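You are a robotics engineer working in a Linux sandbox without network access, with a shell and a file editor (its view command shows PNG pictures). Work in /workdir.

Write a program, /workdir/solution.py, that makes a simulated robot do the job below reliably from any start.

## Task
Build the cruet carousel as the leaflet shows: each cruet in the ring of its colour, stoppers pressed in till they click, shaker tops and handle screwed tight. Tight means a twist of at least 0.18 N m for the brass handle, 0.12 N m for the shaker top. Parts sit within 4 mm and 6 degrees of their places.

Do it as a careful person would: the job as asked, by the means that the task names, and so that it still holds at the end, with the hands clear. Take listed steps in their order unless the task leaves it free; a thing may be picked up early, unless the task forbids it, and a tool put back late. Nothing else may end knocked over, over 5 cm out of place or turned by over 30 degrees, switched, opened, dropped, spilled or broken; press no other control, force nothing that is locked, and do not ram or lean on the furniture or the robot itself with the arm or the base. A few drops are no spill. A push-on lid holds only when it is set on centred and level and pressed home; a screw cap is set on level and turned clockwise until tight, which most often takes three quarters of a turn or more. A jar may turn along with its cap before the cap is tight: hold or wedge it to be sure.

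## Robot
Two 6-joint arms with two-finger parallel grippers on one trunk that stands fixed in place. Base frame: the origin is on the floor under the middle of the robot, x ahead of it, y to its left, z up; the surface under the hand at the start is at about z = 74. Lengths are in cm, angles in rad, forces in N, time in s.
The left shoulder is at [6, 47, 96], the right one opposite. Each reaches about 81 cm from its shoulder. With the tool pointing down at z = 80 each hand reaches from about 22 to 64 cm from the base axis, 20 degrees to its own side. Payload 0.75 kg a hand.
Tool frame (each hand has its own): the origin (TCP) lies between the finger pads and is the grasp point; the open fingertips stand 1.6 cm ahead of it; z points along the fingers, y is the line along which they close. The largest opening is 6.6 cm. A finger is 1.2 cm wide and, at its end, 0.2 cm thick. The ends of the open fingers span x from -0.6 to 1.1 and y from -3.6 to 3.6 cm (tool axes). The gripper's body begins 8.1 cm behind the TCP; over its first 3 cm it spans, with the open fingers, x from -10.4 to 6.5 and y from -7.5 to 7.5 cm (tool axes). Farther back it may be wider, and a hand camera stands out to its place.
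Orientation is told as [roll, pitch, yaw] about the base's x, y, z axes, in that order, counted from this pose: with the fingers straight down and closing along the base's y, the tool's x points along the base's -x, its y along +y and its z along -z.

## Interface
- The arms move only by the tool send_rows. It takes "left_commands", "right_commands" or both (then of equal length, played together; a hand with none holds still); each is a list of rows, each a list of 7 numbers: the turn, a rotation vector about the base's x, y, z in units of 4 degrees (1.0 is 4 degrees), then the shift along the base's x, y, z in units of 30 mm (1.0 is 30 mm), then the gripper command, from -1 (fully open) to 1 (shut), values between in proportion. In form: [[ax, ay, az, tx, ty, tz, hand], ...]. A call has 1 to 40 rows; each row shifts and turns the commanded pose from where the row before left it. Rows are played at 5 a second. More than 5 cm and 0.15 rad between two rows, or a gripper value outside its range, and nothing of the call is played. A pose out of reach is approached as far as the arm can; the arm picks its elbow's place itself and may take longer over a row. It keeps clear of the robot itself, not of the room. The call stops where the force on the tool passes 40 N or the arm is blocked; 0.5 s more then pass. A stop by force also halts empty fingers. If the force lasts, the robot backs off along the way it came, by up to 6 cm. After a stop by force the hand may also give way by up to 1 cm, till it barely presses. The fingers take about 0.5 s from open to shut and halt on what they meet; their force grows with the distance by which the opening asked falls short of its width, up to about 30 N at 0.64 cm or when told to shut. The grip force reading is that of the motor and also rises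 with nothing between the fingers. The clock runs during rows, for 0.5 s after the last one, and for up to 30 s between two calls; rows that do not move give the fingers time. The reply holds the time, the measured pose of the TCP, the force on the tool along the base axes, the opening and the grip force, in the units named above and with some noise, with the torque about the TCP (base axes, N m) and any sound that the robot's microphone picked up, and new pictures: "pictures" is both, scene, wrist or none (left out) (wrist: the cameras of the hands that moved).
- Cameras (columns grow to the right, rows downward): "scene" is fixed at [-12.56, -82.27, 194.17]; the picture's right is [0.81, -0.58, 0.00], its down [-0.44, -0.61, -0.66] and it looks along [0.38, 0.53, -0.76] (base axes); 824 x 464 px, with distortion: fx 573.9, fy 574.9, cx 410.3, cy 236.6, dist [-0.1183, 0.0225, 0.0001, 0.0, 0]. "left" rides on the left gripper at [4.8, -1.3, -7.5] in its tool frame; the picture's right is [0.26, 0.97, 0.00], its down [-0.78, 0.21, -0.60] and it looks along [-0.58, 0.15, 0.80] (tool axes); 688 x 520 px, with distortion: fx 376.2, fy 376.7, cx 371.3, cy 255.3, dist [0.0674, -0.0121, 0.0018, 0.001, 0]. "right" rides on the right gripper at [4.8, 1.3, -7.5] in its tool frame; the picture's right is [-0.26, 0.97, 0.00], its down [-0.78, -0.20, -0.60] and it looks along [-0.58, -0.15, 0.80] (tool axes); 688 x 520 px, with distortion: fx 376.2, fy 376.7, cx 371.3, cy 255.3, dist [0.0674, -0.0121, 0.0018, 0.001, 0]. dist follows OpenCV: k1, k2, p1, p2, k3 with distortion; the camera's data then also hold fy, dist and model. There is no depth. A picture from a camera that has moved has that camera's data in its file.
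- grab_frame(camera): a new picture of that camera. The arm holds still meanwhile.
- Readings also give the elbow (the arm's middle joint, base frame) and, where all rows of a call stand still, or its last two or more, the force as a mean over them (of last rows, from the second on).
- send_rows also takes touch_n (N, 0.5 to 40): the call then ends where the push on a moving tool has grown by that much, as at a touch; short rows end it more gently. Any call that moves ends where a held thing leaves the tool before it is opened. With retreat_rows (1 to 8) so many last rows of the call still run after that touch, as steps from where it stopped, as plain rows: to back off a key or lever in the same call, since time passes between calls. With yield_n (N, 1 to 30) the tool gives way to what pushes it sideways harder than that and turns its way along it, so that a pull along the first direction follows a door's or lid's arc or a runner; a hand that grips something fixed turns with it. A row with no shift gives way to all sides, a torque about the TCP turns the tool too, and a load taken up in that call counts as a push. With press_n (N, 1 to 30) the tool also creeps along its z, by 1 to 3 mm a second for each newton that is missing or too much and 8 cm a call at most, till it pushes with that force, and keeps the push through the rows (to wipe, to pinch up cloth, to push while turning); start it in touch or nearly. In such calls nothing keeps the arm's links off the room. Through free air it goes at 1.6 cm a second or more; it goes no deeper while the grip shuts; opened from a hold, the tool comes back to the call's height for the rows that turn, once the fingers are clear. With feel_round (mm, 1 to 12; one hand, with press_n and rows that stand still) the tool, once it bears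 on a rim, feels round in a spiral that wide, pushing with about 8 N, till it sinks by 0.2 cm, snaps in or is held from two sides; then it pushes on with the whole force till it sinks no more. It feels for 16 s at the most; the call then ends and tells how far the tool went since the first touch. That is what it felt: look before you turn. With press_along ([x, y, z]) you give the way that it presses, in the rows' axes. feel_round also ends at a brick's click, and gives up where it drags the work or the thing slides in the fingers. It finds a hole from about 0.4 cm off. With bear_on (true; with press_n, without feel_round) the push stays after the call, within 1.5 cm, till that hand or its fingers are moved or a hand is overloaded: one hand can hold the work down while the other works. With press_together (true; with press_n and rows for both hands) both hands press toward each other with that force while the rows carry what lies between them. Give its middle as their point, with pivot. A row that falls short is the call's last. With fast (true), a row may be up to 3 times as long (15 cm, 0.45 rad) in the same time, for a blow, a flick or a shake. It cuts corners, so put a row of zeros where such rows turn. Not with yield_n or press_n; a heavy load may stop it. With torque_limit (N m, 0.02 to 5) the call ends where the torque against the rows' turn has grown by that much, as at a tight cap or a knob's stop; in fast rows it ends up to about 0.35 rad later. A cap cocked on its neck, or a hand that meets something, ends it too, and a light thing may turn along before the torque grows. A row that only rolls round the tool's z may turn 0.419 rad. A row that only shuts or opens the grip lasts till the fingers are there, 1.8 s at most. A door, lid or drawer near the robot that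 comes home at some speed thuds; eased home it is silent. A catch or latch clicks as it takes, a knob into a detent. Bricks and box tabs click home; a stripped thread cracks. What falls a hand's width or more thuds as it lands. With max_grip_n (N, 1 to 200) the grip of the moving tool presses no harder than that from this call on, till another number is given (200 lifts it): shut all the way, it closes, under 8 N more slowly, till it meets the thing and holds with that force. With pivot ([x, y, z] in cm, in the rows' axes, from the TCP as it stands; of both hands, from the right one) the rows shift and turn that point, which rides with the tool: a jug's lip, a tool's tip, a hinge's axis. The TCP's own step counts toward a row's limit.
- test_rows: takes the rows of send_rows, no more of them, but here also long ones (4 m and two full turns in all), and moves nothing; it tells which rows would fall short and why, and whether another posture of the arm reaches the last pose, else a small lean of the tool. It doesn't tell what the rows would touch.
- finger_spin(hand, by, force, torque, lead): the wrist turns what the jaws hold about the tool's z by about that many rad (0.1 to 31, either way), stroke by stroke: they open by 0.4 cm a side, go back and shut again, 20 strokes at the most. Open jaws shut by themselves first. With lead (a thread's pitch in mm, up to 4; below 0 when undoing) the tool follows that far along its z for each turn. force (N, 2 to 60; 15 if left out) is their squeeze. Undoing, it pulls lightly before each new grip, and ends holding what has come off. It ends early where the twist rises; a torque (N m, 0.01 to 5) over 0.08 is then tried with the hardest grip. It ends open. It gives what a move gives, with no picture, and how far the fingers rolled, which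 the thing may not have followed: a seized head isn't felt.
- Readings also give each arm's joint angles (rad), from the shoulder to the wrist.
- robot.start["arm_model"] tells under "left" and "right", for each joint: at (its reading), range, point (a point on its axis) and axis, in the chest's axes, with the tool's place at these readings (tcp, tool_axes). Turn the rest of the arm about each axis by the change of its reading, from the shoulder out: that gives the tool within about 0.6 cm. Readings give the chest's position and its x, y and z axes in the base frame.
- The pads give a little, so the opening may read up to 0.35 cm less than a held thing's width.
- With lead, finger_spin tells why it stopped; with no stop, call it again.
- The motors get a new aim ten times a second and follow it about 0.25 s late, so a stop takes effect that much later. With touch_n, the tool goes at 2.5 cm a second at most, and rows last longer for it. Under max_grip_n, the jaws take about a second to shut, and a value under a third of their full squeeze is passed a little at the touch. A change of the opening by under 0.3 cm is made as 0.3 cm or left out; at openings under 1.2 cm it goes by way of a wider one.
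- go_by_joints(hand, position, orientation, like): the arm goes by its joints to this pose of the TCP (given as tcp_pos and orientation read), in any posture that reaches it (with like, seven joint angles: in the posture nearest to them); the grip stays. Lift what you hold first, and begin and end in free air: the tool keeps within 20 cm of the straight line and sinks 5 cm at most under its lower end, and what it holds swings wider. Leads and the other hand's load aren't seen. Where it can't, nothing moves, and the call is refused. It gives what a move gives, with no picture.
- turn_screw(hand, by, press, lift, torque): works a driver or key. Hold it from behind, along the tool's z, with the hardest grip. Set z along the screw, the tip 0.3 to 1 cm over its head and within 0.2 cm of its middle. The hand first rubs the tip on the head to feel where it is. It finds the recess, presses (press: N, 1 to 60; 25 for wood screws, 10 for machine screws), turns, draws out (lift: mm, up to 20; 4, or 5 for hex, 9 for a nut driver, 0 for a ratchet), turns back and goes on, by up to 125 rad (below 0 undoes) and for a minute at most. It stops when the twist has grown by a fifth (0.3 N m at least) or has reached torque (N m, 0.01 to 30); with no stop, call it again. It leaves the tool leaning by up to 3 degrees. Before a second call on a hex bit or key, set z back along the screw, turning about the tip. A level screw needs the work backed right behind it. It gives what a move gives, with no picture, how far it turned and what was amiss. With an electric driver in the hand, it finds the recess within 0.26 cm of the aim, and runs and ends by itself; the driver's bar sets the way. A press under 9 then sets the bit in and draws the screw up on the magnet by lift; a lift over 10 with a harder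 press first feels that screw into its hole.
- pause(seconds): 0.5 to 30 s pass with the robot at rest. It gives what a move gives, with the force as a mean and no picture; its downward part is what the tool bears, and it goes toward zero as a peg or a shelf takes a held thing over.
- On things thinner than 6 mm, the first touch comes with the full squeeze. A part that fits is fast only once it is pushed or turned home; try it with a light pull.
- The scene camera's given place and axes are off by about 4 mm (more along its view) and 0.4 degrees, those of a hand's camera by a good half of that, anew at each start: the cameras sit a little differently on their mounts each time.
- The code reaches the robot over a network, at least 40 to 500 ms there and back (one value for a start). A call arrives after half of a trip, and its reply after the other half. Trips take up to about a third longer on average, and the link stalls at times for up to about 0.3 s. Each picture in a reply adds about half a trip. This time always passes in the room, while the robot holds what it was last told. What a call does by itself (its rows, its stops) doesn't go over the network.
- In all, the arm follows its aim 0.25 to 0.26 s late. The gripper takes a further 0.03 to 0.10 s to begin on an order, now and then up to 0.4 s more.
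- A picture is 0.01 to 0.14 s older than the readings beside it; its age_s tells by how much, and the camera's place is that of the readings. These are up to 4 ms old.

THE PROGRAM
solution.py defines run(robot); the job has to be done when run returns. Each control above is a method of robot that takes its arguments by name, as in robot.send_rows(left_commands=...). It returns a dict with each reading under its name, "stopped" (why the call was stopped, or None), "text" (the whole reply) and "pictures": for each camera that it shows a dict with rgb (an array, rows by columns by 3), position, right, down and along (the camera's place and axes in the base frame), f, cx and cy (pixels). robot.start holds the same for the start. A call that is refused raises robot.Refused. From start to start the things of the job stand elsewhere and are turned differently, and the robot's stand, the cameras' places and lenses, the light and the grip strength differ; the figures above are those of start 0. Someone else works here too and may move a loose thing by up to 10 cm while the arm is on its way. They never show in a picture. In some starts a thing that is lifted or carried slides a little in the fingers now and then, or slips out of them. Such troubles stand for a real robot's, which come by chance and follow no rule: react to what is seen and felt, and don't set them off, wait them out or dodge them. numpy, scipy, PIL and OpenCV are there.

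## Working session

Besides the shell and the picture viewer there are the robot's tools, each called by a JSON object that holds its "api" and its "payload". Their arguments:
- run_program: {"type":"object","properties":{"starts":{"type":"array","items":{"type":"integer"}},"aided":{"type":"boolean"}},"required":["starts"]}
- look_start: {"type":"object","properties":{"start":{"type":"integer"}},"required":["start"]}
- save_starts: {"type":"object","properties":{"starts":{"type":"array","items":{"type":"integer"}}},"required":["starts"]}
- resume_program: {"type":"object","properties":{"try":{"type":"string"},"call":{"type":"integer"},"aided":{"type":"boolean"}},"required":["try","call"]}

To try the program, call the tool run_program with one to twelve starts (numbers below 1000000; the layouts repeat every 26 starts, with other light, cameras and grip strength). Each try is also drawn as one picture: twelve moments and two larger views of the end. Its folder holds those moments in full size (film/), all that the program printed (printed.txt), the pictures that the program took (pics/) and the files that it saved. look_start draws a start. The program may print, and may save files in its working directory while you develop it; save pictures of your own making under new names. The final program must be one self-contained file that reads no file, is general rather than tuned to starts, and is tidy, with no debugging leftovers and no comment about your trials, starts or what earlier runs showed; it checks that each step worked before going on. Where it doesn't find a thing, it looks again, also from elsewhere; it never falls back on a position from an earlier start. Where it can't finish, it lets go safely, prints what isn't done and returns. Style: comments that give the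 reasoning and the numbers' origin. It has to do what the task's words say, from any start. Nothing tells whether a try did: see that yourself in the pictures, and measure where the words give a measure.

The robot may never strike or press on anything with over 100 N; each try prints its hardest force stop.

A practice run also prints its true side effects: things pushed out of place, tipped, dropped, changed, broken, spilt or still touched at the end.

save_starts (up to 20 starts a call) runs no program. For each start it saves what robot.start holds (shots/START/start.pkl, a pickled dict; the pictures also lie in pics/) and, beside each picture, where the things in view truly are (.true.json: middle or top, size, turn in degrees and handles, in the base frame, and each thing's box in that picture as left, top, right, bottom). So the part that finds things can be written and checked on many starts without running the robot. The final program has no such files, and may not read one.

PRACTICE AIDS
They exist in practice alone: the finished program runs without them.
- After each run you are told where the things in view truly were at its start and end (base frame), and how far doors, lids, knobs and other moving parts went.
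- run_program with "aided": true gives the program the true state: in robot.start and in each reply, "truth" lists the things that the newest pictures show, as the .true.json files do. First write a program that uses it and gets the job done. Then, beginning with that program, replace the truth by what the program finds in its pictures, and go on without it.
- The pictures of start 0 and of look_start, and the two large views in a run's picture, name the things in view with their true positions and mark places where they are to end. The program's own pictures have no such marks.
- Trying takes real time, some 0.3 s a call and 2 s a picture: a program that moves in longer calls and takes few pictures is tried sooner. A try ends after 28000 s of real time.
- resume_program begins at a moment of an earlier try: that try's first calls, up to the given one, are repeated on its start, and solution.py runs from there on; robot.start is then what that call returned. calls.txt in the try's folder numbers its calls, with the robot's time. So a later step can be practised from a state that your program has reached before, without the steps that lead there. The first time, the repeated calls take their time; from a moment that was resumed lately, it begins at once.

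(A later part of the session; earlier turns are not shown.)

```bash
cd /workdir; ls runs | tail -15; grep -E "CYCLE|TRUTH|\.turn|\.undo|JAMMED|PRINT|free_collar" runs/036_*/log.txt | cut -c1-200 | head -250
```

```text
035_start50
035_start72
035_start89
035_start93
035_start95
036_start26
036_start28
036_start33
036_start34
036_start38
036_start41
036_start57
036_start61
036_start63
036_start71
runs/036_start26/log.txt: 328  558.4 == CYCLE 0
runs/036_start26/log.txt: 330  558.4 TRUTH rel 22.0 collar -69.0 4 [80.8, 81.9] foot 89.0 handle None
runs/036_start26/log.txt: 345  583.7 TRUTH rel 6.0 collar -85.0 4 [80.8, 81.9] foot 89.0 handle None
runs/036_start26/log.txt: 347  583.7 TRUTH rel 6.0 collar -85.0 4 [80.8, 81.9] foot 89.0 handle None
runs/036_start26/log.txt: 358  615.4  .turn turned 5.18 surplus 0.00 loose True
runs/036_start26/log.txt: 371  644.9  .turn turned 10.36 surplus 0.00 loose True
runs/036_start26/log.txt: 384  675.3  .turn turned 15.54 surplus 0.00 loose True
runs/036_start26/log.txt: 397  706.1  .turn turned 20.72 surplus 0.00 loose True
runs/036_start26/log.txt: 412  743.2  .turn turned 25.90 surplus 0.00 loose True
runs/036_start26/log.txt: 424  765.4  .turn turned 26.04 surplus 0.00 loose True
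runs/036_start26/log.txt: 448  803.4  .turn turned 31.22 surplus 0.00 loose True
runs/036_start26/log.txt: 473  850.0  .turn turned 36.40 surplus 0.00 loose True
runs/036_start26/log.txt: 499  895.7  .turn turned 38.85 surplus 0.53 loose False
runs/036_start26/log.txt: 504  899.5 TRUTH rel 29.0 collar -108.0 0 [80.9, 81.7] foot 88.0 handle None
runs/036_start26/log.txt: 504  899.5 == CYCLE 1
runs/036_start26/log.txt: 514  927.4 .undo turned 33.67 surplus 0.00 loose False
runs/036_start26/log.txt: 519  931.1 TRUTH rel 34.0 collar -103.0 0 [80.9, 81.7] foot 88.0 handle None
runs/036_start26/log.txt: 536  964.5 TRUTH rel 21.0 collar -116.0 3 [80.8, 81.8] foot 88.0 handle None
runs/036_start26/log.txt: 538  964.5 TRUTH rel 21.0 collar -116.0 3 [80.8, 81.8] foot 88.0 handle None
runs/036_start26/log.txt: 566 1020.6  .turn turned 38.78 surplus 0.42 loose False
runs/036_start26/log.txt: 571 1024.3 TRUTH rel 3.0 collar -137.0 0 [80.9, 81.7] foot 85.0 handle None
runs/036_start26/log.txt: 571 1024.3 == CYCLE 2
runs/036_start26/log.txt: 581 1054.9 .undo turned 33.60 surplus 0.00 loose False
runs/036_start26/log.txt: 586 1058.4 TRUTH rel 11.0 collar -129.0 0 [80.9, 81.7] foot 85.0 handle None
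runs/036_start26/log.txt: 604 1093.2 TRUTH rel 4.0 collar -136.0 3 [80.8, 81.8] foot 85.0 handle None
runs/036_start26/log.txt: 606 1093.2 TRUTH rel 4.0 collar -136.0 3 [80.8, 81.8] foot 85.0 handle None
runs/036_start26/log.txt: 624 1132.0  .turn turned 36.33 surplus 0.00 loose True JAMMED
runs/036_start26/log.txt: 627 1135.5  >free_collar handle[31.21 -9.   81.83] <<run_path>.Wrench object at 0x7fad4ae9e190>
runs/036_start26/log.txt: 627 1135.5   PRINT Easing the handle, since it has jammed short of its seat.
runs/036_start26/log.txt: 635 1151.1   .undo turned 32.83 surplus 0.00 loose True
runs/036_start26/log.txt: 669 1219.5 PRINT wrapper stop
runs/036_start28/log.txt: 312  549.8 == CYCLE 0
runs/036_start28/log.txt: 314  549.8 TRUTH rel 21.0 collar -128.0 4 [80.8, 81.8] foot -59.0 handle None
runs/036_start28/log.txt: 316  549.8 TRUTH rel 21.0 collar -128.0 4 [80.8, 81.8] foot -59.0 handle None
runs/036_start28/log.txt: 325  575.7  .turn turned 5.18 surplus 0.00 loose True
runs/036_start28/log.txt: 338  606.7  .turn turned 10.36 surplus 0.00 loose True
runs/036_start28/log.txt: 351  641.9  .turn turned 15.54 surplus 0.00 loose True
runs/036_start28/log.txt: 364  675.0  .turn turned 20.72 surplus 0.00 loose True
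runs/036_start28/log.txt: 377  706.2  .turn turned 25.90 surplus 0.00 loose True
runs/036_start28/log.txt: 389  730.0  .turn turned 26.04 surplus 0.00 loose True
runs/036_start28/log.txt: 415  774.5  .turn turned 31.22 surplus 0.00 loose True
runs/036_start28/log.txt: 440  824.1  .turn turned 36.40 surplus 0.00 loose True
runs/036_start28/log.txt: 462  866.3  .turn turned 38.92 surplus 0.32 loose False
runs/036_start28/log.txt: 467  870.3 TRUTH rel 2.0 collar -148.0 0 [80.9, 81.7] foot -60.0 handle None
runs/036_start28/log.txt: 467  870.3 == CYCLE 1
runs/036_start28/log.txt: 478  902.6 .undo turned 33.74 surplus 0.00 loose False
runs/036_start28/log.txt: 483  906.4 TRUTH rel 10.0 collar -140.0 0 [80.9, 81.7] foot -60.0 handle None
runs/036_start28/log.txt: 498  935.5 TRUTH rel 4.0 collar -146.0 1 [80.9, 81.8] foot -60.0 handle None
runs/036_start28/log.txt: 500  935.5 TRUTH rel 4.0 collar -146.0 1 [80.9, 81.8] foot -60.0 handle None
runs/036_start28/log.txt: 528  998.6  .turn turned 38.92 surplus 0.26 loose True
runs/036_start28/log.txt: 541 1022.6  .turn turned 39.06 surplus 0.48 loose False
runs/036_start28/log.txt: 546 1026.6 TRUTH rel 26.0 collar -169.0 0 [80.9, 81.7] foot -60.0 handle None
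runs/036_start28/log.txt: 546 1026.6 == CYCLE 2
runs/036_start28/log.txt: 555 1056.1 .undo turned 39.06 surplus 0.00 loose False
runs/036_start28/log.txt: 566 1076.0 .undo turned 36.96 surplus 0.00 loose True
runs/036_start28/log.txt: 579 1103.5 .undo turned 34.86 surplus 0.00 loose True
runs/036_start28/log.txt: 584 1107.4 TRUTH rel 36.0 collar -155.0 0 [80.9, 81.7] foot -56.0 handle None
runs/036_start28/log.txt: 600 1138.1 TRUTH rel 17.0 collar -174.0 1 [80.9, 81.8] foot -56.0 handle None
runs/036_start28/log.txt: 616 1160.7 TRUTH rel 21.0 collar 145.0 0 [80.9, 81.7] foot -56.0 handle None
runs/036_start28/log.txt: 632 1195.8 PRINT wrapper stop
runs/036_start33/log.txt: 304  537.7 == CYCLE 0
runs/036_start33/log.txt: 306  537.7 TRUTH rel 19.0 collar -129.0 4 [80.8, 81.9] foot 167.0 handle None
runs/036_start33/log.txt: 323  568.9 TRUTH rel 7.0 collar -141.0 4 [80.8, 81.9] foot 167.0 handle None
runs/036_start33/log.txt: 325  568.9 TRUTH rel 7.0 collar -141.0 4 [80.8, 81.9] foot 167.0 handle None
runs/036_start33/log.txt: 334  596.6  .turn turned 5.18 surplus 0.00 loose True
runs/036_start33/log.txt: 347  628.0  .turn turned 10.36 surplus 0.00 loose True
runs/036_start33/log.txt: 361  664.1  .turn turned 15.54 surplus 0.00 loose True
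runs/036_start33/log.txt: 375  697.0  .turn turned 20.72 surplus 0.00 loose True
runs/036_start33/log.txt: 387  728.1  .turn turned 25.90 surplus 0.00 loose True
runs/036_start33/log.txt: 399  751.6  .turn turned 26.04 surplus 0.00 loose True
runs/036_start33/log.txt: 423  790.2  .turn turned 31.22 surplus 0.00 loose True
runs/036_start33/log.txt: 448  838.4  .turn turned 36.40 surplus 0.00 loose True
runs/036_start33/log.txt: 474  884.6  .turn turned 39.20 surplus 0.36 loose False
runs/036_start33/log.txt: 479  889.0 TRUTH rel 30.0 collar -164.0 0 [80.9, 81.7] foot 166.0 handle (84.8, 153.0)
runs/036_start33/log.txt: 479  889.0 == CYCLE 1
runs/036_start33/log.txt: 489  910.2 .undo turned 34.02 surplus 0.00 loose False
runs/036_start33/log.txt: 494  914.6 TRUTH rel 35.0 collar -159.0 0 [80.9, 81.7] foot 166.0 handle (84.9, 79.0)
runs/036_start33/log.txt: 511  943.2 TRUTH rel 21.0 collar -173.0 0 [80.9, 81.7] foot 166.0 handle (84.9, 79.0)
runs/036_start33/log.txt: 513  943.2 TRUTH rel 21.0 collar -173.0 0 [80.9, 81.7] foot 166.0 handle (84.9, 79.0)
runs/036_start33/log.txt: 534  987.3  .turn turned 38.85 surplus 0.38 loose False
runs/036_start33/log.txt: 539  991.3 TRUTH rel 6.0 collar 172.0 0 [80.9, 81.7] foot 166.0 handle (84.8, 153.0)
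runs/036_start33/log.txt: 539  991.3 == CYCLE 2
runs/036_start33/log.txt: 548 1009.8 .undo turned 33.67 surplus 0.00 loose False
runs/036_start33/log.txt: 553 1014.5 TRUTH rel 12.0 collar 178.0 0 [80.9, 81.7] foot 166.0 handle (84.9, 58.0)
runs/036_start33/log.txt: 570 1042.7 TRUTH rel 6.0 collar 172.0 2 [80.9, 81.8] foot 166.0 handle (84.9, 58.0)
runs/036_start33/log.txt: 572 1042.7 TRUTH rel 6.0 collar 172.0 2 [80.9, 81.8] foot 166.0 handle (84.9, 58.0)
runs/036_start33/log.txt: 588 1076.3  .turn turned 36.05 surplus 0.00 loose True JAMMED
runs/036_start33/log.txt: 591 1080.3  >free_collar handle[37.65 -2.06 81.81] <<run_path>.Wrench object at 0x7fe69336a520>
runs/036_start33/log.txt: 591 1080.3   PRINT Easing the handle, since it has jammed short of its seat.
runs/036_start33/log.txt: 599 1097.4   .undo turned 32.55 surplus 0.00 loose True
runs/036_start33/log.txt: 635 1170.1 PRINT wrapper stop
runs/036_start34/log.txt: 313  531.7 == CYCLE 0
runs/036_start34/log.txt: 315  531.7 TRUTH rel 38.0 collar 55.0 4 [80.8, 81.9] foot -163.0 handle (85.6, -78.0)
runs/036_start34/log.txt: 331  563.5 TRUTH rel 1.0 collar 18.0 4 [80.8, 81.9] foot -163.0 handle (85.6, -78.0)
runs/036_start34/log.txt: 346  585.1 TRUTH rel 9.0 collar -19.0 4 [80.8, 81.9] foot -163.0 handle (85.6, -96.0)
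runs/036_start34/log.txt: 356  615.6  .turn turned 2.80 surplus 0.00 loose True
runs/036_start34/log.txt: 367  637.3  .turn turned 5.39 surplus 0.00 loose True
runs/036_start34/log.txt: 379  660.2  .turn turned 7.98 surplus 0.00 loose True
runs/036_start34/log.txt: 390  682.9  .turn turned 10.57 surplus 0.00 loose True
runs/036_start34/log.txt: 402  704.0  .turn turned 13.16 surplus 0.00 loose True
runs/036_start34/log.txt: 413  728.6  .turn turned 15.96 surplus 0.00 loose True
runs/036_start34/log.txt: 424  753.4  .turn turned 18.76 surplus 0.00 loose True
runs/036_start34/log.txt: 436  778.1  .turn turned 21.56 surplus 0.00 loose True
runs/036_start34/log.txt: 448  800.5  .turn turned 24.36 surplus 0.00 loose True
runs/036_start34/log.txt: 460  822.3  .turn turned 26.04 surplus 0.00 loose True
runs/036_start34/log.txt: 477  849.5  .turn turned 28.84 surplus 0.00 loose True
runs/036_start34/log.txt: 495  882.3  .turn turned 31.64 surplus 0.00 loose True
runs/036_start34/log.txt: 513  915.2  .turn turned 34.44 surplus 0.00 loose True
runs/036_start34/log.txt: 532  949.1  .turn turned 37.24 surplus 0.00 loose True
runs/036_start34/log.txt: 555  984.8  .turn turned 38.43 surplus 0.44 loose False
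runs/036_start34/log.txt: 560  988.4 TRUTH rel 29.0 collar -45.0 0 [80.9, 81.7] foot -164.0 handle (84.8, -140.0)
runs/036_start34/log.txt: 560  988.4 == CYCLE 1
runs/036_start34/log.txt: 568 1010.9 .undo turned 35.63 surplus 0.00 loose False
runs/036_start34/log.txt: 579 1031.5 .undo turned 33.53 surplus 0.00 loose True
runs/036_start34/log.txt: 584 1035.0 TRUTH rel 35.0 collar -39.0 0 [80.9, 81.7] foot -164.0 handle (84.9, 129.0)
runs/036_start34/log.txt: 601 1065.5 TRUTH rel 20.0 collar -54.0 2 [80.9, 81.8] foot -164.0 handle (84.9, 129.0)
runs/036_start34/log.txt: 603 1065.5 TRUTH rel 20.0 collar -54.0 2 [80.9, 81.8] foot -164.0 handle (84.9, 129.0)
runs/036_start34/log.txt: 618 1101.5  .turn turned 35.77 surplus 0.00 loose True JAMMED
runs/036_start34/log.txt: 621 1105.1  >free_collar handle[38.28 -0.3  81.86] <<run_path>.Wrench object at 0x7fa66462a650>
runs/036_start34/log.txt: 621 1105.1   PRINT Easing the handle, since it has jammed short of its seat.
runs/036_start34/log.txt: 630 1129.2   .undo turned 32.97 surplus 0.00 loose True
runs/036_start34/log.txt: 663 1198.2  .turn turned 35.56 surplus 0.00 loose True
runs/036_start34/log.txt: 669 1208.5 PRINT wrapper stop
runs/036_start38/log.txt: 309  566.4 == CYCLE 0
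runs/036_start38/log.txt: 311  566.4 TRUTH rel 34.0 collar -126.0 4 [80.8, 81.8] foot 110.0 handle None
runs/036_start38/log.txt: 326  592.9 TRUTH rel 21.0 collar -139.0 4 [80.8, 81.8] foot 110.0 handle None
runs/036_start38/log.txt: 328  592.9 TRUTH rel 21.0 collar -139.0 4 [80.8, 81.8] foot 110.0 handle None
runs/036_start38/log.txt: 337  620.8  .turn turned 5.18 surplus 0.00 loose True
runs/036_start38/log.txt: 350  656.0  .turn turned 10.36 surplus 0.00 loose True
runs/036_start38/log.txt: 363  688.0  .turn turned 15.54 surplus 0.00 loose True
runs/036_start38/log.txt: 376  720.3  .turn turned 20.72 surplus 0.00 loose True
runs/036_start38/log.txt: 388  754.2  .turn turned 25.90 surplus 0.00 loose True
runs/036_start38/log.txt: 400  777.3  .turn turned 26.04 surplus 0.00 loose True
runs/036_start38/log.txt: 424  817.7  .turn turned 31.22 surplus 0.00 loose True
runs/036_start38/log.txt: 448  864.9  .turn turned 36.33 surplus 0.00 loose True JAMMED
runs/036_start38/log.txt: 451  868.6  >free_collar handle[37.31 -3.68 81.82] <<run_path>.Wrench object at 0x7f610c622660>
runs/036_start38/log.txt: 451  868.6   PRINT Easing the handle, since it has jammed short of its seat.
runs/036_start38/log.txt: 459  887.0   .undo turned 32.83 surplus 0.00 loose True
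runs/036_start38/log.txt: 496  960.6  .turn turned 36.40 surplus 0.00 loose True JAMMED
runs/036_start38/log.txt: 499  964.6  >free_collar handle[37.26 -3.63 81.82] <<run_path>.Wrench object at 0x7f610c622660>
runs/036_start38/log.txt: 499  964.6   PRINT Easing the handle, since it has jammed short of its seat.
runs/036_start38/log.txt: 507  979.6   .undo turned 32.90 surplus 0.00 loose True
runs/036_start38/log.txt: 547 1059.1  .turn turned 38.08 surplus 0.00 loose True
runs/036_start38/log.txt: 561 1086.2  .turn turned 38.64 surplus 0.34 loose False
runs/036_start38/log.txt: 566 1090.0 TRUTH rel 6.0 collar 161.0 0 [80.9, 81.7] foot 110.0 handle None
runs/036_start38/log.txt: 566 1090.0 == CYCLE 1
runs/036_start38/log.txt: 576 1120.1 .undo turned 33.46 surplus 0.00 loose False
runs/036_start38/log.txt: 581 1123.9 TRUTH rel 12.0 collar 167.0 0 [80.9, 81.7] foot 110.0 handle None
runs/036_start38/log.txt: 596 1154.6 PRINT wrapper stop
runs/036_start41/log.txt: 313  546.9 == CYCLE 0
runs/036_start41/log.txt: 315  546.9 TRUTH rel 41.0 collar 95.0 4 [80.8, 81.9] foot -81.0 handle None
runs/036_start41/log.txt: 332  579.4 TRUTH rel 18.0 collar 72.0 4 [80.8, 81.8] foot -81.0 handle None
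runs/036_start41/log.txt: 346  598.7 TRUTH rel 17.0 collar 26.0 4 [80.8, 81.9] foot -81.0 handle None
runs/036_start41/log.txt: 355  625.9  .turn turned 2.80 surplus 0.00 loose True
runs/036_start41/log.txt: 366  651.2  .turn turned 5.81 surplus 0.00 loose True
runs/036_start41/log.txt: 378  673.8  .turn turned 8.82 surplus 0.00 loose True
runs/036_start41/log.txt: 392  701.6  .turn turned 11.83 surplus 0.00 loose True
runs/036_start41/log.txt: 405  742.6  .turn turned 17.01 surplus 0.00 loose True
runs/036_start41/log.txt: 417  775.1  .turn turned 22.19 surplus 0.00 loose True
runs/036_start41/log.txt: 430  803.5  .turn turned 26.04 surplus 0.00 loose True
runs/036_start41/log.txt: 455  851.3  .turn turned 31.22 surplus 0.00 loose True
runs/036_start41/log.txt: 481  901.4  .turn turned 36.40 surplus 0.00 loose True
runs/036_start41/log.txt: 504  944.0  .turn turned 39.06 surplus 0.34 loose False
runs/036_start41/log.txt: 509  948.4 TRUTH rel 41.0 collar -1.0 0 [80.9, 81.7] foot -87.0 handle None
runs/036_start41/log.txt: 509  948.4 == CYCLE 1
runs/036_start41/log.txt: 518  969.7 .undo turned 33.88 surplus 0.00 loose False
runs/036_start41/log.txt: 523  973.7 TRUTH rel 4.0 collar 11.0 0 [80.9, 81.7] foot -83.0 handle None
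runs/036_start41/log.txt: 525  973.7 TRUTH rel 4.0 collar 11.0 0 [80.9, 81.7] foot -83.0 handle None
runs/036_start41/log.txt: 552 1018.6  .turn turned 39.06 surplus 0.47 loose False
runs/036_start41/log.txt: 557 1022.9 TRUTH rel 29.0 collar -11.0 0 [80.9, 81.7] foot -85.0 handle None
runs/036_start41/log.txt: 557 1022.9 == CYCLE 2
runs/036_start41/log.txt: 567 1053.2 .undo turned 33.88 surplus 0.00 loose False
runs/036_start41/log.txt: 572 1057.2 TRUTH rel 34.0 collar -6.0 0 [80.9, 81.7] foot -85.0 handle None
runs/036_start41/log.txt: 589 1089.2 TRUTH rel 21.0 collar -19.0 0 [80.9, 81.7] foot -85.0 handle None
runs/036_start41/log.txt: 591 1089.2 TRUTH rel 21.0 collar -19.0 0 [80.9, 81.7] foot -85.0 handle None
runs/036_start41/log.txt: 615 1138.8  .turn turned 38.92 surplus 0.33 loose False
runs/036_start41/log.txt: 620 1143.7 TRUTH rel 3.0 collar -38.0 0 [80.9, 81.7] foot -86.0 handle None
runs/036_start41/log.txt: 620 1143.7 == CYCLE 3
runs/036_start41/log.txt: 626 1161.7 PRINT wrapper stop
runs/036_start57/log.txt: 322  590.1 == CYCLE 0
runs/036_start57/log.txt: 324  590.1 TRUTH rel 24.0 collar -115.0 4 [80.8, 81.8] foot -94.0 handle (85.6, -179.0)
runs/036_start57/log.txt: 326  590.1 TRUTH rel 24.0 collar -115.0 4 [80.8, 81.8] foot -94.0 handle (85.6, -179.0)
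runs/036_start57/log.txt: 334  608.3  .turn turned 2.17 surplus 0.00 loose True
runs/036_start57/log.txt: 345  628.6  .turn turned 4.20 surplus 0.00 loose True
runs/036_start57/log.txt: 355  648.2  .turn turned 6.37 surplus 0.00 loose True
runs/036_start57/log.txt: 367  671.5  .turn turned 8.68 surplus 0.00 loose True
runs/036_start57/log.txt: 379  692.8  .turn turned 11.06 surplus 0.00 loose True
runs/036_start57/log.txt: 391  715.4  .turn turned 13.23 surplus 0.00 loose True
runs/036_start57/log.txt: 403  738.0  .turn turned 15.40 surplus 0.00 loose True
runs/036_start57/log.txt: 413  758.8  .turn turned 17.57 surplus 0.00 loose True
runs/036_start57/log.txt: 424  778.3  .turn turned 19.74 surplus 0.00 loose True
runs/036_start57/log.txt: 436  800.6  .turn turned 21.91 surplus 0.00 loose True
runs/036_start57/log.txt: 446  823.2  .turn turned 24.43 surplus 0.00 loose True
runs/036_start57/log.txt: 458  845.9  .turn turned 26.04 surplus 0.00 loose True
runs/036_start57/log.txt: 474  872.4  .turn turned 28.21 surplus 0.00 loose True
runs/036_start57/log.txt: 490  901.3  .turn turned 30.80 surplus 0.00 loose True
runs/036_start57/log.txt: 506  930.8  .turn turned 32.97 surplus 0.00 loose True
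runs/036_start57/log.txt: 523  959.3  .turn turned 35.35 surplus 0.00 loose True
runs/036_start57/log.txt: 535  978.1  .turn turned 35.49 surplus 0.00 loose True JAMMED
runs/036_start57/log.txt: 538  982.1  >free_collar handle[41.7  -1.68 81.77] <<run_path>.Wrench object at 0x7f6793bce660>
runs/036_start57/log.txt: 538  982.1   PRINT Easing the handle, since it has jammed short of its seat.
runs/036_start57/log.txt: 547 1004.5   .undo turned 33.11 surplus 0.00 loose True
runs/036_start57/log.txt: 557 1025.6 PRINT jam the fingers missed the collar
runs/036_start57/log.txt: 569 1045.4 == CYCLE 1
runs/036_start57/log.txt: 571 1045.4 TRUTH rel 22.0 collar -121.0 2 [80.9, 81.8] foot -98.0 handle (84.9, 40.0)
runs/036_start57/log.txt: 588 1075.2 TRUTH rel 11.0 collar -132.0 1 [80.9, 81.8] foot -98.0 handle (84.9, 24.0)
runs/036_start57/log.txt: 603 1093.8 TRUTH rel 6.0 collar -137.0 2 [80.9, 81.8] foot -98.0 handle (84.9, 24.0)
runs/036_start57/log.txt: 616 1125.9  .turn turned 35.28 surplus 0.00 loose True JAMMED
runs/036_start57/log.txt: 619 1129.7  >free_collar handle[41.5  -1.99 81.83] <<run_path>.Wrench object at 0x7f67a61ed090>
runs/036_start57/log.txt: 619 1129.7   PRINT Easing the handle, since it has jammed short of its seat.
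runs/036_start57/log.txt: 628 1154.2   .undo turned 32.69 surplus 0.00 loose True
runs/036_start57/log.txt: 660 1219.3  .turn turned 35.07 surplus 0.00 loose True
runs/036_start57/log.txt: 672 1244.1  .turn turned 35.56 surplus 0.00 loose True JAMMED
runs/036_start57/log.txt: 675 1247.9  >free_collar handle[41.27 -2.22 81.8 ] <<run_path>.Wrench object at 0x7f67a61ed090>
runs/036_start57/log.txt: 675 1247.9   PRINT Easing the handle, since it has jammed short of its seat.
runs/036_start57/log.txt: 676 1253.9 PRINT wrapper stop
runs/036_start61/log.txt: 336  673.5 == CYCLE 0
runs/036_start61/log.txt: 338  673.5 TRUTH rel 32.0 collar 179.0 4 [80.8, 81.8] foot -168.0 handle None
runs/036_start61/log.txt: 353  701.9 TRUTH rel 4.0 collar 151.0 4 [80.8, 81.8] foot -168.0 handle None
runs/036_start61/log.txt: 355  701.9 TRUTH rel 4.0 collar 151.0 4 [80.8, 81.8] foot -168.0 handle None
runs/036_start61/log.txt: 366  728.5  .turn turned 1.82 surplus 0.00 loose True
runs/036_start61/log.txt: 378  751.0  .turn turned 3.64 surplus 0.00 loose True
runs/036_start61/log.txt: 390  772.3  .turn turned 5.46 surplus 0.00 loose True
runs/036_start61/log.txt: 402  797.3  .turn turned 7.28 surplus 0.00 loose True
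runs/036_start61/log.txt: 414  820.0  .turn turned 9.10 surplus 0.00 loose True
runs/036_start61/log.txt: 423  839.5  .turn turned 10.92 surplus 0.00 loose True
runs/036_start61/log.txt: 434  859.5  .turn turned 12.81 surplus 0.00 loose True
runs/036_start61/log.txt: 445  879.2  .turn turned 14.70 surplus 0.00 loose True
runs/036_start61/log.txt: 456  901.8  .turn turned 16.59 surplus 0.00 loose True
runs/036_start61/log.txt: 467  922.4  .turn turned 18.48 surplus 0.00 loose True
runs/036_start61/log.txt: 479  943.2  .turn turned 20.37 surplus 0.00 loose True
runs/036_start61/log.txt: 491  968.2  .turn turned 22.40 surplus 0.00 loose True
runs/036_start61/log.txt: 503  991.4  .turn turned 24.43 surplus 0.00 loose True
runs/036_start61/log.txt: 514 1013.0  .turn turned 26.04 surplus 0.00 loose True
runs/036_start61/log.txt: 530 1041.7  .turn turned 28.07 surplus 0.00 loose True
runs/036_start61/log.txt: 547 1071.6  .turn turned 30.24 surplus 0.00 loose True
runs/036_start61/log.txt: 564 1103.0  .turn turned 32.41 surplus 0.00 loose True
runs/036_start61/log.txt: 581 1133.7  .turn turned 34.58 surplus 0.00 loose True
runs/036_start61/log.txt: 598 1164.9  .turn turned 36.75 surplus 0.00 loose True
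runs/036_start61/log.txt: 615 1196.1  .turn turned 38.92 surplus 0.05 loose True
runs/036_start61/log.txt: 637 1235.0  .turn turned 39.69 surplus 0.38 loose False
runs/036_start61/log.txt: 642 1239.4 TRUTH rel 29.0 collar 129.0 0 [80.9, 81.7] foot -170.0 handle None
runs/036_start61/log.txt: 642 1239.4 == CYCLE 1
runs/036_start61/log.txt: 651 1263.3 .undo turned 37.52 surplus 0.00 loose False
runs/036_start61/log.txt: 653 1265.9 PRINT wrapper stop
runs/036_start63/log.txt: 197  361.1 PRINT Looking again, since the ball does not show in its seat.
runs/036_start63/log.txt: 314  549.9 == CYCLE 0
runs/036_start63/log.txt: 316  549.9 TRUTH rel 25.0 collar 39.0 4 [80.8, 81.9] foot -31.0 handle (85.6, -135.0)
runs/036_start63/log.txt: 332  578.4 TRUTH rel 16.0 collar 30.0 4 [80.8, 81.8] foot -31.0 handle (85.6, -135.0)
runs/036_start63/log.txt: 347  598.1 TRUTH rel 11.0 collar -20.0 4 [80.8, 81.9] foot -31.0 handle (85.6, -150.0)
```

```bash
cd /workdir; cat src/m_turn.py
```

```text
STEP = 0.07  # rad between the poses of a turning hand; two of them fit into a row


class Stroke:
    """One grip's worth of turning: the hand's opening and pose at its start, and how far round centre it can go."""

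    def __init__(self, merit=-math.inf, arm=None, thing=None, opening=None, start=None, centre=None, angle=0.0):
        self.merit, self.arm, self.thing, self.opening = merit, arm, thing, opening
        self.start, self.centre, self.angle = start, centre, angle

    def poses(self):
        angles = np.linspace(0, self.angle, round(abs(self.angle) / STEP) + 1)
        return [swung(self.start, self.centre, angle) for angle in angles]


# A thread runs free, grows stiff over its last 30 degrees or so, and then stops dead.
#   pitch: cm a turn.
#   free: the angle (rad) that surely runs free, a little less than the thread's length gives.
#   twist: what the task asks for (N m).
#   push: N, downward. It keeps a shaker from spinning along in its ring while the thread runs free.
#   higher: the pads creep down under that push, so they start this much higher (cm).
#   stride: the steps between two readings of the twist, until it grows stiff.
#   early: if it grows stiff before this angle, it has jammed. The handle's six turns are 37.7 rad;
#     a collar that lies off centre on the spindle's shoulder is 0.5 mm higher, and stops it at 36.1.
Thread = collections.namedtuple("Thread", "pitch free twist push higher stride early")
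THREADS = {"handle": Thread(0.14, 26.0, 0.18, 2.0, 0.0, 6, 37.1),
           "top": Thread(0.35, 8.4, 0.12, 7.0, 0.45, 3, 0.0)}


class Wrench:
    """Turns a gripped part clockwise and feels when it is tight."""

    FRICTION = 0.035  # what the wrist reads while a thread runs free (N m); a reading scatters by as much
    PROOF = 0.3  # it is tight once a run of readings lies this much, in all, above the twist asked for
    JAMS = 4  # if it stops short so often, the count of its turns is what errs

    def __init__(self, thread, seat):
        self.thread, self.seat = thread, seat
        self.free, self.surplus = thread.free, 0.0
        self.idle, self.jammed = [0.0] * 3, False  # the readings before it should grow stiff; whether it has

    def runs_free(self):
        return self.seat.turned < self.free

    def felt(self, arm):
        """The twist about the upright, from the last joint alone: the others' friction is far larger."""
        axis = arm.read_pose().R[:, 2]
        return float(np.dot(arm.reading("ft_torque"), axis) / axis[2]) - self.FRICTION

    def descent(self, steps):
        return self.thread.pitch * STEP * steps / (2 * math.pi)

    def note(self, steps):
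        self.seat.turned += STEP * steps
        self.seat.proud = max(0.0, self.seat.proud - self.descent(steps))

    def along_thread(self, arm, poses, sense):
        """The poses at the heights that the thread gives, from the hand's on: downward (1) or upward (-1)."""
        height = arm.pose().p[2]
        return [Pose([*pose.p[:2], height - self.descent(sense * k)], pose.R) for k, pose in enumerate(poses)]

    def turn(self, arm, poses):
        """One stroke through these poses. Tightening gets a stroke of its own, for the sake of a fresh grip."""
        if self.runs_free():
            self.run_down(arm, self.along_thread(arm, poses, 1))
        else:
            self.tighten(arm, self.along_thread(arm, poses, 1))

    def undo(self, arm, poses):
        """One stroke back. The push keeps the foot from turning along."""
        steps = len(poses) - 1
        if not arm.bear(self.along_thread(arm, poses, -1)[steps % 2::2], -UP * 6.0):
            self.note(-steps)
        self.surplus, self.jammed = 0.0, False

    def run_down(self, arm, poses):
        steps = min(len(poses) - 1, math.ceil((self.free - self.seat.turned) / STEP))
        if arm.bear(poses[steps % 2:steps + 1:2], -UP * self.thread.push, torque_limit=0.4):
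            steps = int(np.argmin([np.linalg.norm(pose.R - arm.pose().R) for pose in poses]))
            self.free = 0.0  # the rest has to go by feel
        self.note(steps)

    def tighten(self, arm, poses):
        """Turns on by feel, till the part is tight or jams, the poses are used up or the grip has given way."""
        done, steps = 0, 1
        # Fingers that lose their hold on the knurl's flats close a little.
        while steps and self.seat.loose and arm.opening > arm.width - 0.15:
            if arm.bear(poses[done + steps:done:-2][::-1], -UP * self.thread.push):
                return
            self.note(steps)
            twist = self.felt(arm)
            if self.seat.turned < self.thread.early and self.seat.jams < self.JAMS:
                self.jammed = twist > np.median(self.idle) + 0.2  # the median, as a leaning wrist reads too little
                if self.jammed:
                    return
                self.idle.append(twist)
            if done:  # the first step only takes up the play
                self.surplus = max(0.0, self.surplus + twist - self.thread.twist)
            self.seat.loose = self.surplus < self.PROOF
            done += steps
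            steps = min(1 if twist > 0.06 or self.surplus else self.thread.stride, len(poses) - 1 - done)


class Turner(Hands):
    """Work on parts that are mounted: dragging, turning, screwing and pressing."""

    def hover_over(self, arm, thing, poses, opening):
        """Takes a hand to above the first of its poses at a mounted part; returns how far a new look shifts that."""
        before = thing.pose.p
        self.bench.watch(arm, thing.middle(), poses[::8] + poses[-1:])
        arm.ask_opening(opening)
        self.bench.travel(arm, self.over(arm, poses[0]))
        views = self.bench.views(arm)
        # A hand that holds a shaker hides much of the carousel, and may have drawn the shaker aside.
        if not self.bench.holder:
            self.see_carousel(views)
        seat = self.carousel.seats.get(thing)
        if seat and seat.loose:
            if not (self.carousel.measure(views, thing, seat) and (self.bench.holder or seat.holds(thing))):
                self.carousel.arrange()  # the hand may hide it; if it has gone, the fingers will tell
            thing.pose.p[2] = seat.place(seat.proud)[2]  # the turns made tell this better than the pictures
        return thing.pose.p - before

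    def drag(self, place):
        """Slides the bare foot over the table by its spindle."""
        foot = self.carousel.foot
        plan = self.bench.plan(foot, frames_at(place), 6.0)
        if not plan.sound():
            raise Trouble("the foot is out of reach")
        arm, start, end = plan.arm, plan.take @ plan.grip, plan.put @ plan.grip
        shift = self.hover_over(arm, foot, [start, end], plan.opening)
        self.close_on(arm, "foot", start.shifted(shift), 30)
        hold = arm.pose().inverse() @ foot.pose
        way = [arm.chain.true_pose(q) for q in arm.way(arm.joints(), arm.must_reach(end), 0.7)]
        arm.bear(way, 7.0 * unit(end.p - start.p))  # the foot's friction, by how far the soft arm trails without this
        foot.pose.p = (arm.pose() @ hold).p
        self.carousel.arrange()
        self.let_go(arm)

    def spin_stroke(self, angle, things, spare=0.8):
        """The best grip on one of these things for spinning the rotor by as much of angle as can be."""
        bench, centre, best = self.bench, self.carousel.foot.pose.p, Stroke()
        angles = np.linspace(0, angle, round(abs(angle) / 0.1) + 1)
        for thing in things:
            posts, own, opening = bench.posts(thing), thing.posts(), open_for(thing.kind, spare)
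            for lean, arm in itertools.product((0.0, 0.15, 0.3, 0.45, 0.6), bench.arms):
                grip = grip_pose(thing.kind, lean)
                for start in [frame @ grip for frame in frames_at(thing.pose.p)]:
                    poses = list(itertools.takewhile(lambda pose: arm.reach_left(pose.shifted(UP * 4.0)) > 0.3,
                                                     (swung(start, centre, a) for a in angles)))
                    merit = abs(angles[len(poses) - 1]) - 1.5 * lean if poses else -math.inf
                    if merit > best.merit + 0.01 and arm.turns_through(poses):
                        clear = hand_gap(start, [opening], posts, own)
                        merit += min(0.0, 3.0 * (clear - 0.7))
                        if merit > best.merit and clear > 0.4:
                            best = Stroke(merit, arm, thing, opening, start, centre, angles[len(poses) - 1])
        return best

    def carry(self, stroke, push):
        """Grips a mounted part and takes it through a stroke round the spindle, bearing down on it by push (N)."""
        arm, thing = stroke.arm, stroke.thing
        shift = self.hover_over(arm, thing, stroke.poses(), stroke.opening)
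        # A little higher than for lifting: fingertips that bear on the cage would brake it.
        stroke.start, stroke.centre = stroke.start.shifted(shift + UP * 0.1), self.carousel.foot.pose.p
        self.close_on(arm, thing.kind, stroke.start, 30)
        stroke.start.p[2] = arm.pose().p[2]  # a hand that has come down too far must not lift the part
        arm.bear(stroke.poses(), -UP * push)
        self.carousel.arrange(0.0 if thing.kind == "collar" else stroke.angle)  # all else takes the rotor along
        self.let_go(arm)
        self.see_carousel(self.bench.views(arm))

    def spin(self, angle, slack):
        """Spins the rotor by an angle, give or take slack: by its hub, or by a cruet on it."""
        carousel = self.carousel
        goal = carousel.spin() + angle
        grips = [part for part in carousel.seats if part is carousel.rotor or part.kind in CRUETS]
        for _ in range(5):
            angle = wrap(goal - carousel.spin())
            stroke = self.spin_stroke(angle, grips) if abs(angle) > slack else Stroke()
            if abs(stroke.angle) < 0.2:
                return
            # The hand strays by up to a centimetre on the way round; a push keeps a cruet down in its ring.
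            self.carry(stroke, 6.0 if stroke.thing.kind in CRUETS else 0.0)

    def settle(self, cruet):
        """Rights a cruet that leans in its ring: the flat pads set it straight, and a push takes it down."""
        stroke = self.spin_stroke(0.0, [cruet], 1.3)
        if stroke.arm is None:
            raise Trouble("there is no room to right the %s" % cruet.kind)
        self.carry(stroke, 10.0)
        self.carousel.seats[cruet].loose = False

    def screw_stroke(self, thing):
        """The longest clockwise stroke with the least lean."""
        bench, best = self.bench, Stroke()
        posts, own, opening = bench.posts(thing), thing.posts(), GRIPS[thing.kind][0] + RELEASE
        arms = [arm for arm in bench.arms if arm is not bench.holder]
        for lean, arm in itertools.product((0.0, 0.1, 0.2, 0.3, 0.45, 0.6), arms):
            # It is gripped on the wrist's own axis, which then does nearly all the turning.
            grip = grip_pose(thing.kind, lean, 0.05).shifted(UP * THREADS[thing.kind].higher)
            yaws = arm.bearing(thing.pose.p) - np.arange(-26, 27) * 0.1
            poses = [Pose(thing.pose.p, turn(UP * yaw)) @ grip for yaw in yaws]
            # Over a long turn the wrist drifts by a centimetre, and the elbow must not come straight.
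            free = [arm.reach_left(pose.shifted(UP * 2.0)) > 0.9 and arm.joints_for(pose) is not None
                    and hand_gap(pose, [opening], posts, own) > 0.4 for pose in poses]
            for ok, run in itertools.groupby(zip(free, poses), lambda pair: pair[0]):
                run = [pose for _, pose in run]
                angle = 0.1 * (len(run) - 1)
                merit = min(angle, 3.0) + 0.02 * angle - 3.0 * lean + 0.02 * min(arm.reach_left(run[0]), 5.0)
                if ok and angle > 0.45 and merit > best.merit:
                    best = Stroke(merit, arm, thing, opening, run[0], thing.pose.p, -angle)
        return best

    def side_hold(self, top):
        """The best way for a level hand to hold the shaker under a top that the other reaches: (merit, arm, pose)."""
        bench, shaker, best = self.bench, self.carousel.seats[top].host, (-math.inf, None, None)
        # The fingers lie midway between the ring and the top, their tips 1.1 cm past the shaker's axis.
        R = attitude(0.0, LEVEL)
        grip = Pose(UP * 2.7 - R @ [PAD_X, 0.0, TIP_Z - 1.1], R)
        posts, opening = bench.posts(shaker, top), open_for(shaker.kind, 1.0)
        for arm, frame in itertools.product(bench.arms, frames_at(shaker.pose.p)):
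            pose = frame @ grip
            q = arm.joints_for(pose, -1.0)
            if q is not None:
                clear = min(hand_gap(pose.shifted(UP * up), [opening], posts) for up in (0.0, 3.0))
                # Along a radius, the rotor gives way to whichever finger touches first.
                inward = pose.R[:, 2] @ unit((self.carousel.foot.pose.p - shaker.pose.p) * [1, 1, 0])
                # Beyond 56 cm the other hand has to lean, which shortens its strokes.
                far = max(0.0, bench.other(arm).distance(shaker.pose.p) - 56.0)
                merit = inward + 5.0 * min(clear - 0.4, 0.0) - 0.1 * abs(q[3]) - 0.15 * far
                best = max(best, (merit, arm, pose), key=lambda b: b[0])
        return best

    def present(self, top):
        """Spins the rotor to where one hand can best turn a top, and the other hold its shaker."""
        def merit(angle):
            with self.carousel.spun(angle):
                return self.side_hold(top)[0] - 0.25 * (angle != 0) - 0.02 * abs(angle)

        self.spin(max(np.arange(-12, 12) * math.pi / 12, key=merit), 0.22)

    def hold_shaker(self, top):
        """A shaker would spin in its ring before its top is tight, so one hand holds it from the side."""
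        bench, seat = self.bench, self.carousel.seats[top]
        self.present(top)
        merit, arm, pose = self.side_hold(top)
        if merit < -1.0:
            raise Trouble("there is no room to hold the %s shaker" % seat.host.kind)
        bench.park(bench.other(arm))
        arm.ask_opening(open_for(seat.host.kind, 1.0))
        bench.park(arm, -1.0)
        bench.observer = None
        bench.travel(arm, self.over(arm, pose))
        self.close_on(arm, seat.host.kind, pose, 200)
        arm.relax()
        bench.holder = arm

    def withdraw(self, arm):
        """Takes the level hand away. The other, which works over it, has to leave first."""
        self.bench.park(self.bench.other(arm))
        self.bench.holder = None
        self.let_go(arm)
        self.bench.park(arm)

    def wrench_stroke(self, thing, work, back=0):
        """Grips a part on its thread and lets work(arm, poses) turn it: clockwise, or up to so many steps back."""
        stroke = self.screw_stroke(thing)
        if stroke.arm is None:
            raise Trouble("there is no room to turn the %s" % thing.kind)
        poses = stroke.poses()[back::-1] if back else stroke.poses()
        shift = self.hover_over(stroke.arm, thing, poses, stroke.opening)
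        poses = [pose.shifted(shift) for pose in poses]
        self.close_on(stroke.arm, thing.kind, poses[0], 200)
        work(stroke.arm, poses)
        self.let_go(stroke.arm)
        return stroke.arm

    def free_collar(self, handle, wrench):
        """Backs the handle off a collar that it has jammed on, and turns the collar.

        Whether the collar slides to the middle under the handle depends on how it is turned, and
        repeats every 45 degrees. So it is turned by half of that, and a little more for the play.
        """
        print("Easing the handle, since it has jammed short of its seat.")
        self.carousel.seats[handle].jams += 1
        self.wrench_stroke(handle, wrench.undo, 50)
        stroke = self.spin_stroke(-0.42, [part for part in self.carousel.seats if part.kind == "collar"])
        if stroke.arm is None:
            raise Trouble("there is no room to turn the collar")
        stroke.start = stroke.start.shifted(UP * 0.1)  # well clear of the hub, which is wider
        self.carry(stroke, 0.0)

    def screw(self, thing):
        """Turns a part down its thread, stroke by stroke, till it is tight."""
        bench, seat = self.bench, self.carousel.seats[thing]
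        wrench = Wrench(THREADS[thing.kind], seat)
        limit, strokes = seat.turned + 2.5 * wrench.free, 0

        def needs_hold():
            return thing.kind == "top" and not (wrench.runs_free() or bench.holder)

        if thing.kind == "top" and wrench.runs_free():
            self.present(thing)
        while seat.loose:
            strokes += 1
            if seat.turned > limit or strokes > 30:
                raise Trouble("the %s does not get tight" % thing.kind)
            if needs_hold():
                self.hold_shaker(thing)
            arm = self.wrench_stroke(thing, wrench.turn)
            if wrench.jammed:
                self.free_collar(thing, wrench)
            if needs_hold():  # the rotor drifts by up to a centimetre in a stroke, which the holder has to know
                self.see_carousel(bench.views(arm))
        seat.proud = 0.0
        if bench.holder:
            self.withdraw(bench.holder)

    def press(self, thing):
        """Presses a stopper in with the tips of the shut fingers, harder and harder till it clicks."""
        bench, link, best = self.bench, self.bench.link, (-math.inf, None, None)
        for lean, arm in itertools.product((0.0, 0.15, 0.3, 0.45, 0.6), bench.arms):
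            R = attitude(0.0, lean)  # a leaning tip bears on its corner
            grip = Pose(UP * thing.height - R @ [PAD_X + min(3.0 * lean, 0.6), 0.0, TIP_Z], R)
            merit, frame = best_stance(arm, frames_at(thing.pose.p), grip, [0.0], bench.posts(thing), None, 3.0)
            if merit - lean > best[0]:
                best = (merit - lean, arm, frame @ grip)
        _, arm, goal = best
        if arm and not link.clicked:  # it may have clicked as it was set in
            goal = goal.shifted(self.hover_over(arm, thing, [goal], 4.0))
            arm.shut(30)
            arm.line_up(goal.shifted(UP * 0.4), 0.15)
            for force in (10.0, 15.0, 20.0, 25.0):
                if link.clicked or arm.bear([goal], -UP * force):
                    break
            arm.relax()
            bench.rise(arm)
        if not link.clicked:
            raise Trouble("the stopper has not clicked")
        seat = self.carousel.seats[thing]
        link.clicked, seat.loose, seat.proud = False, False, 0.0
```

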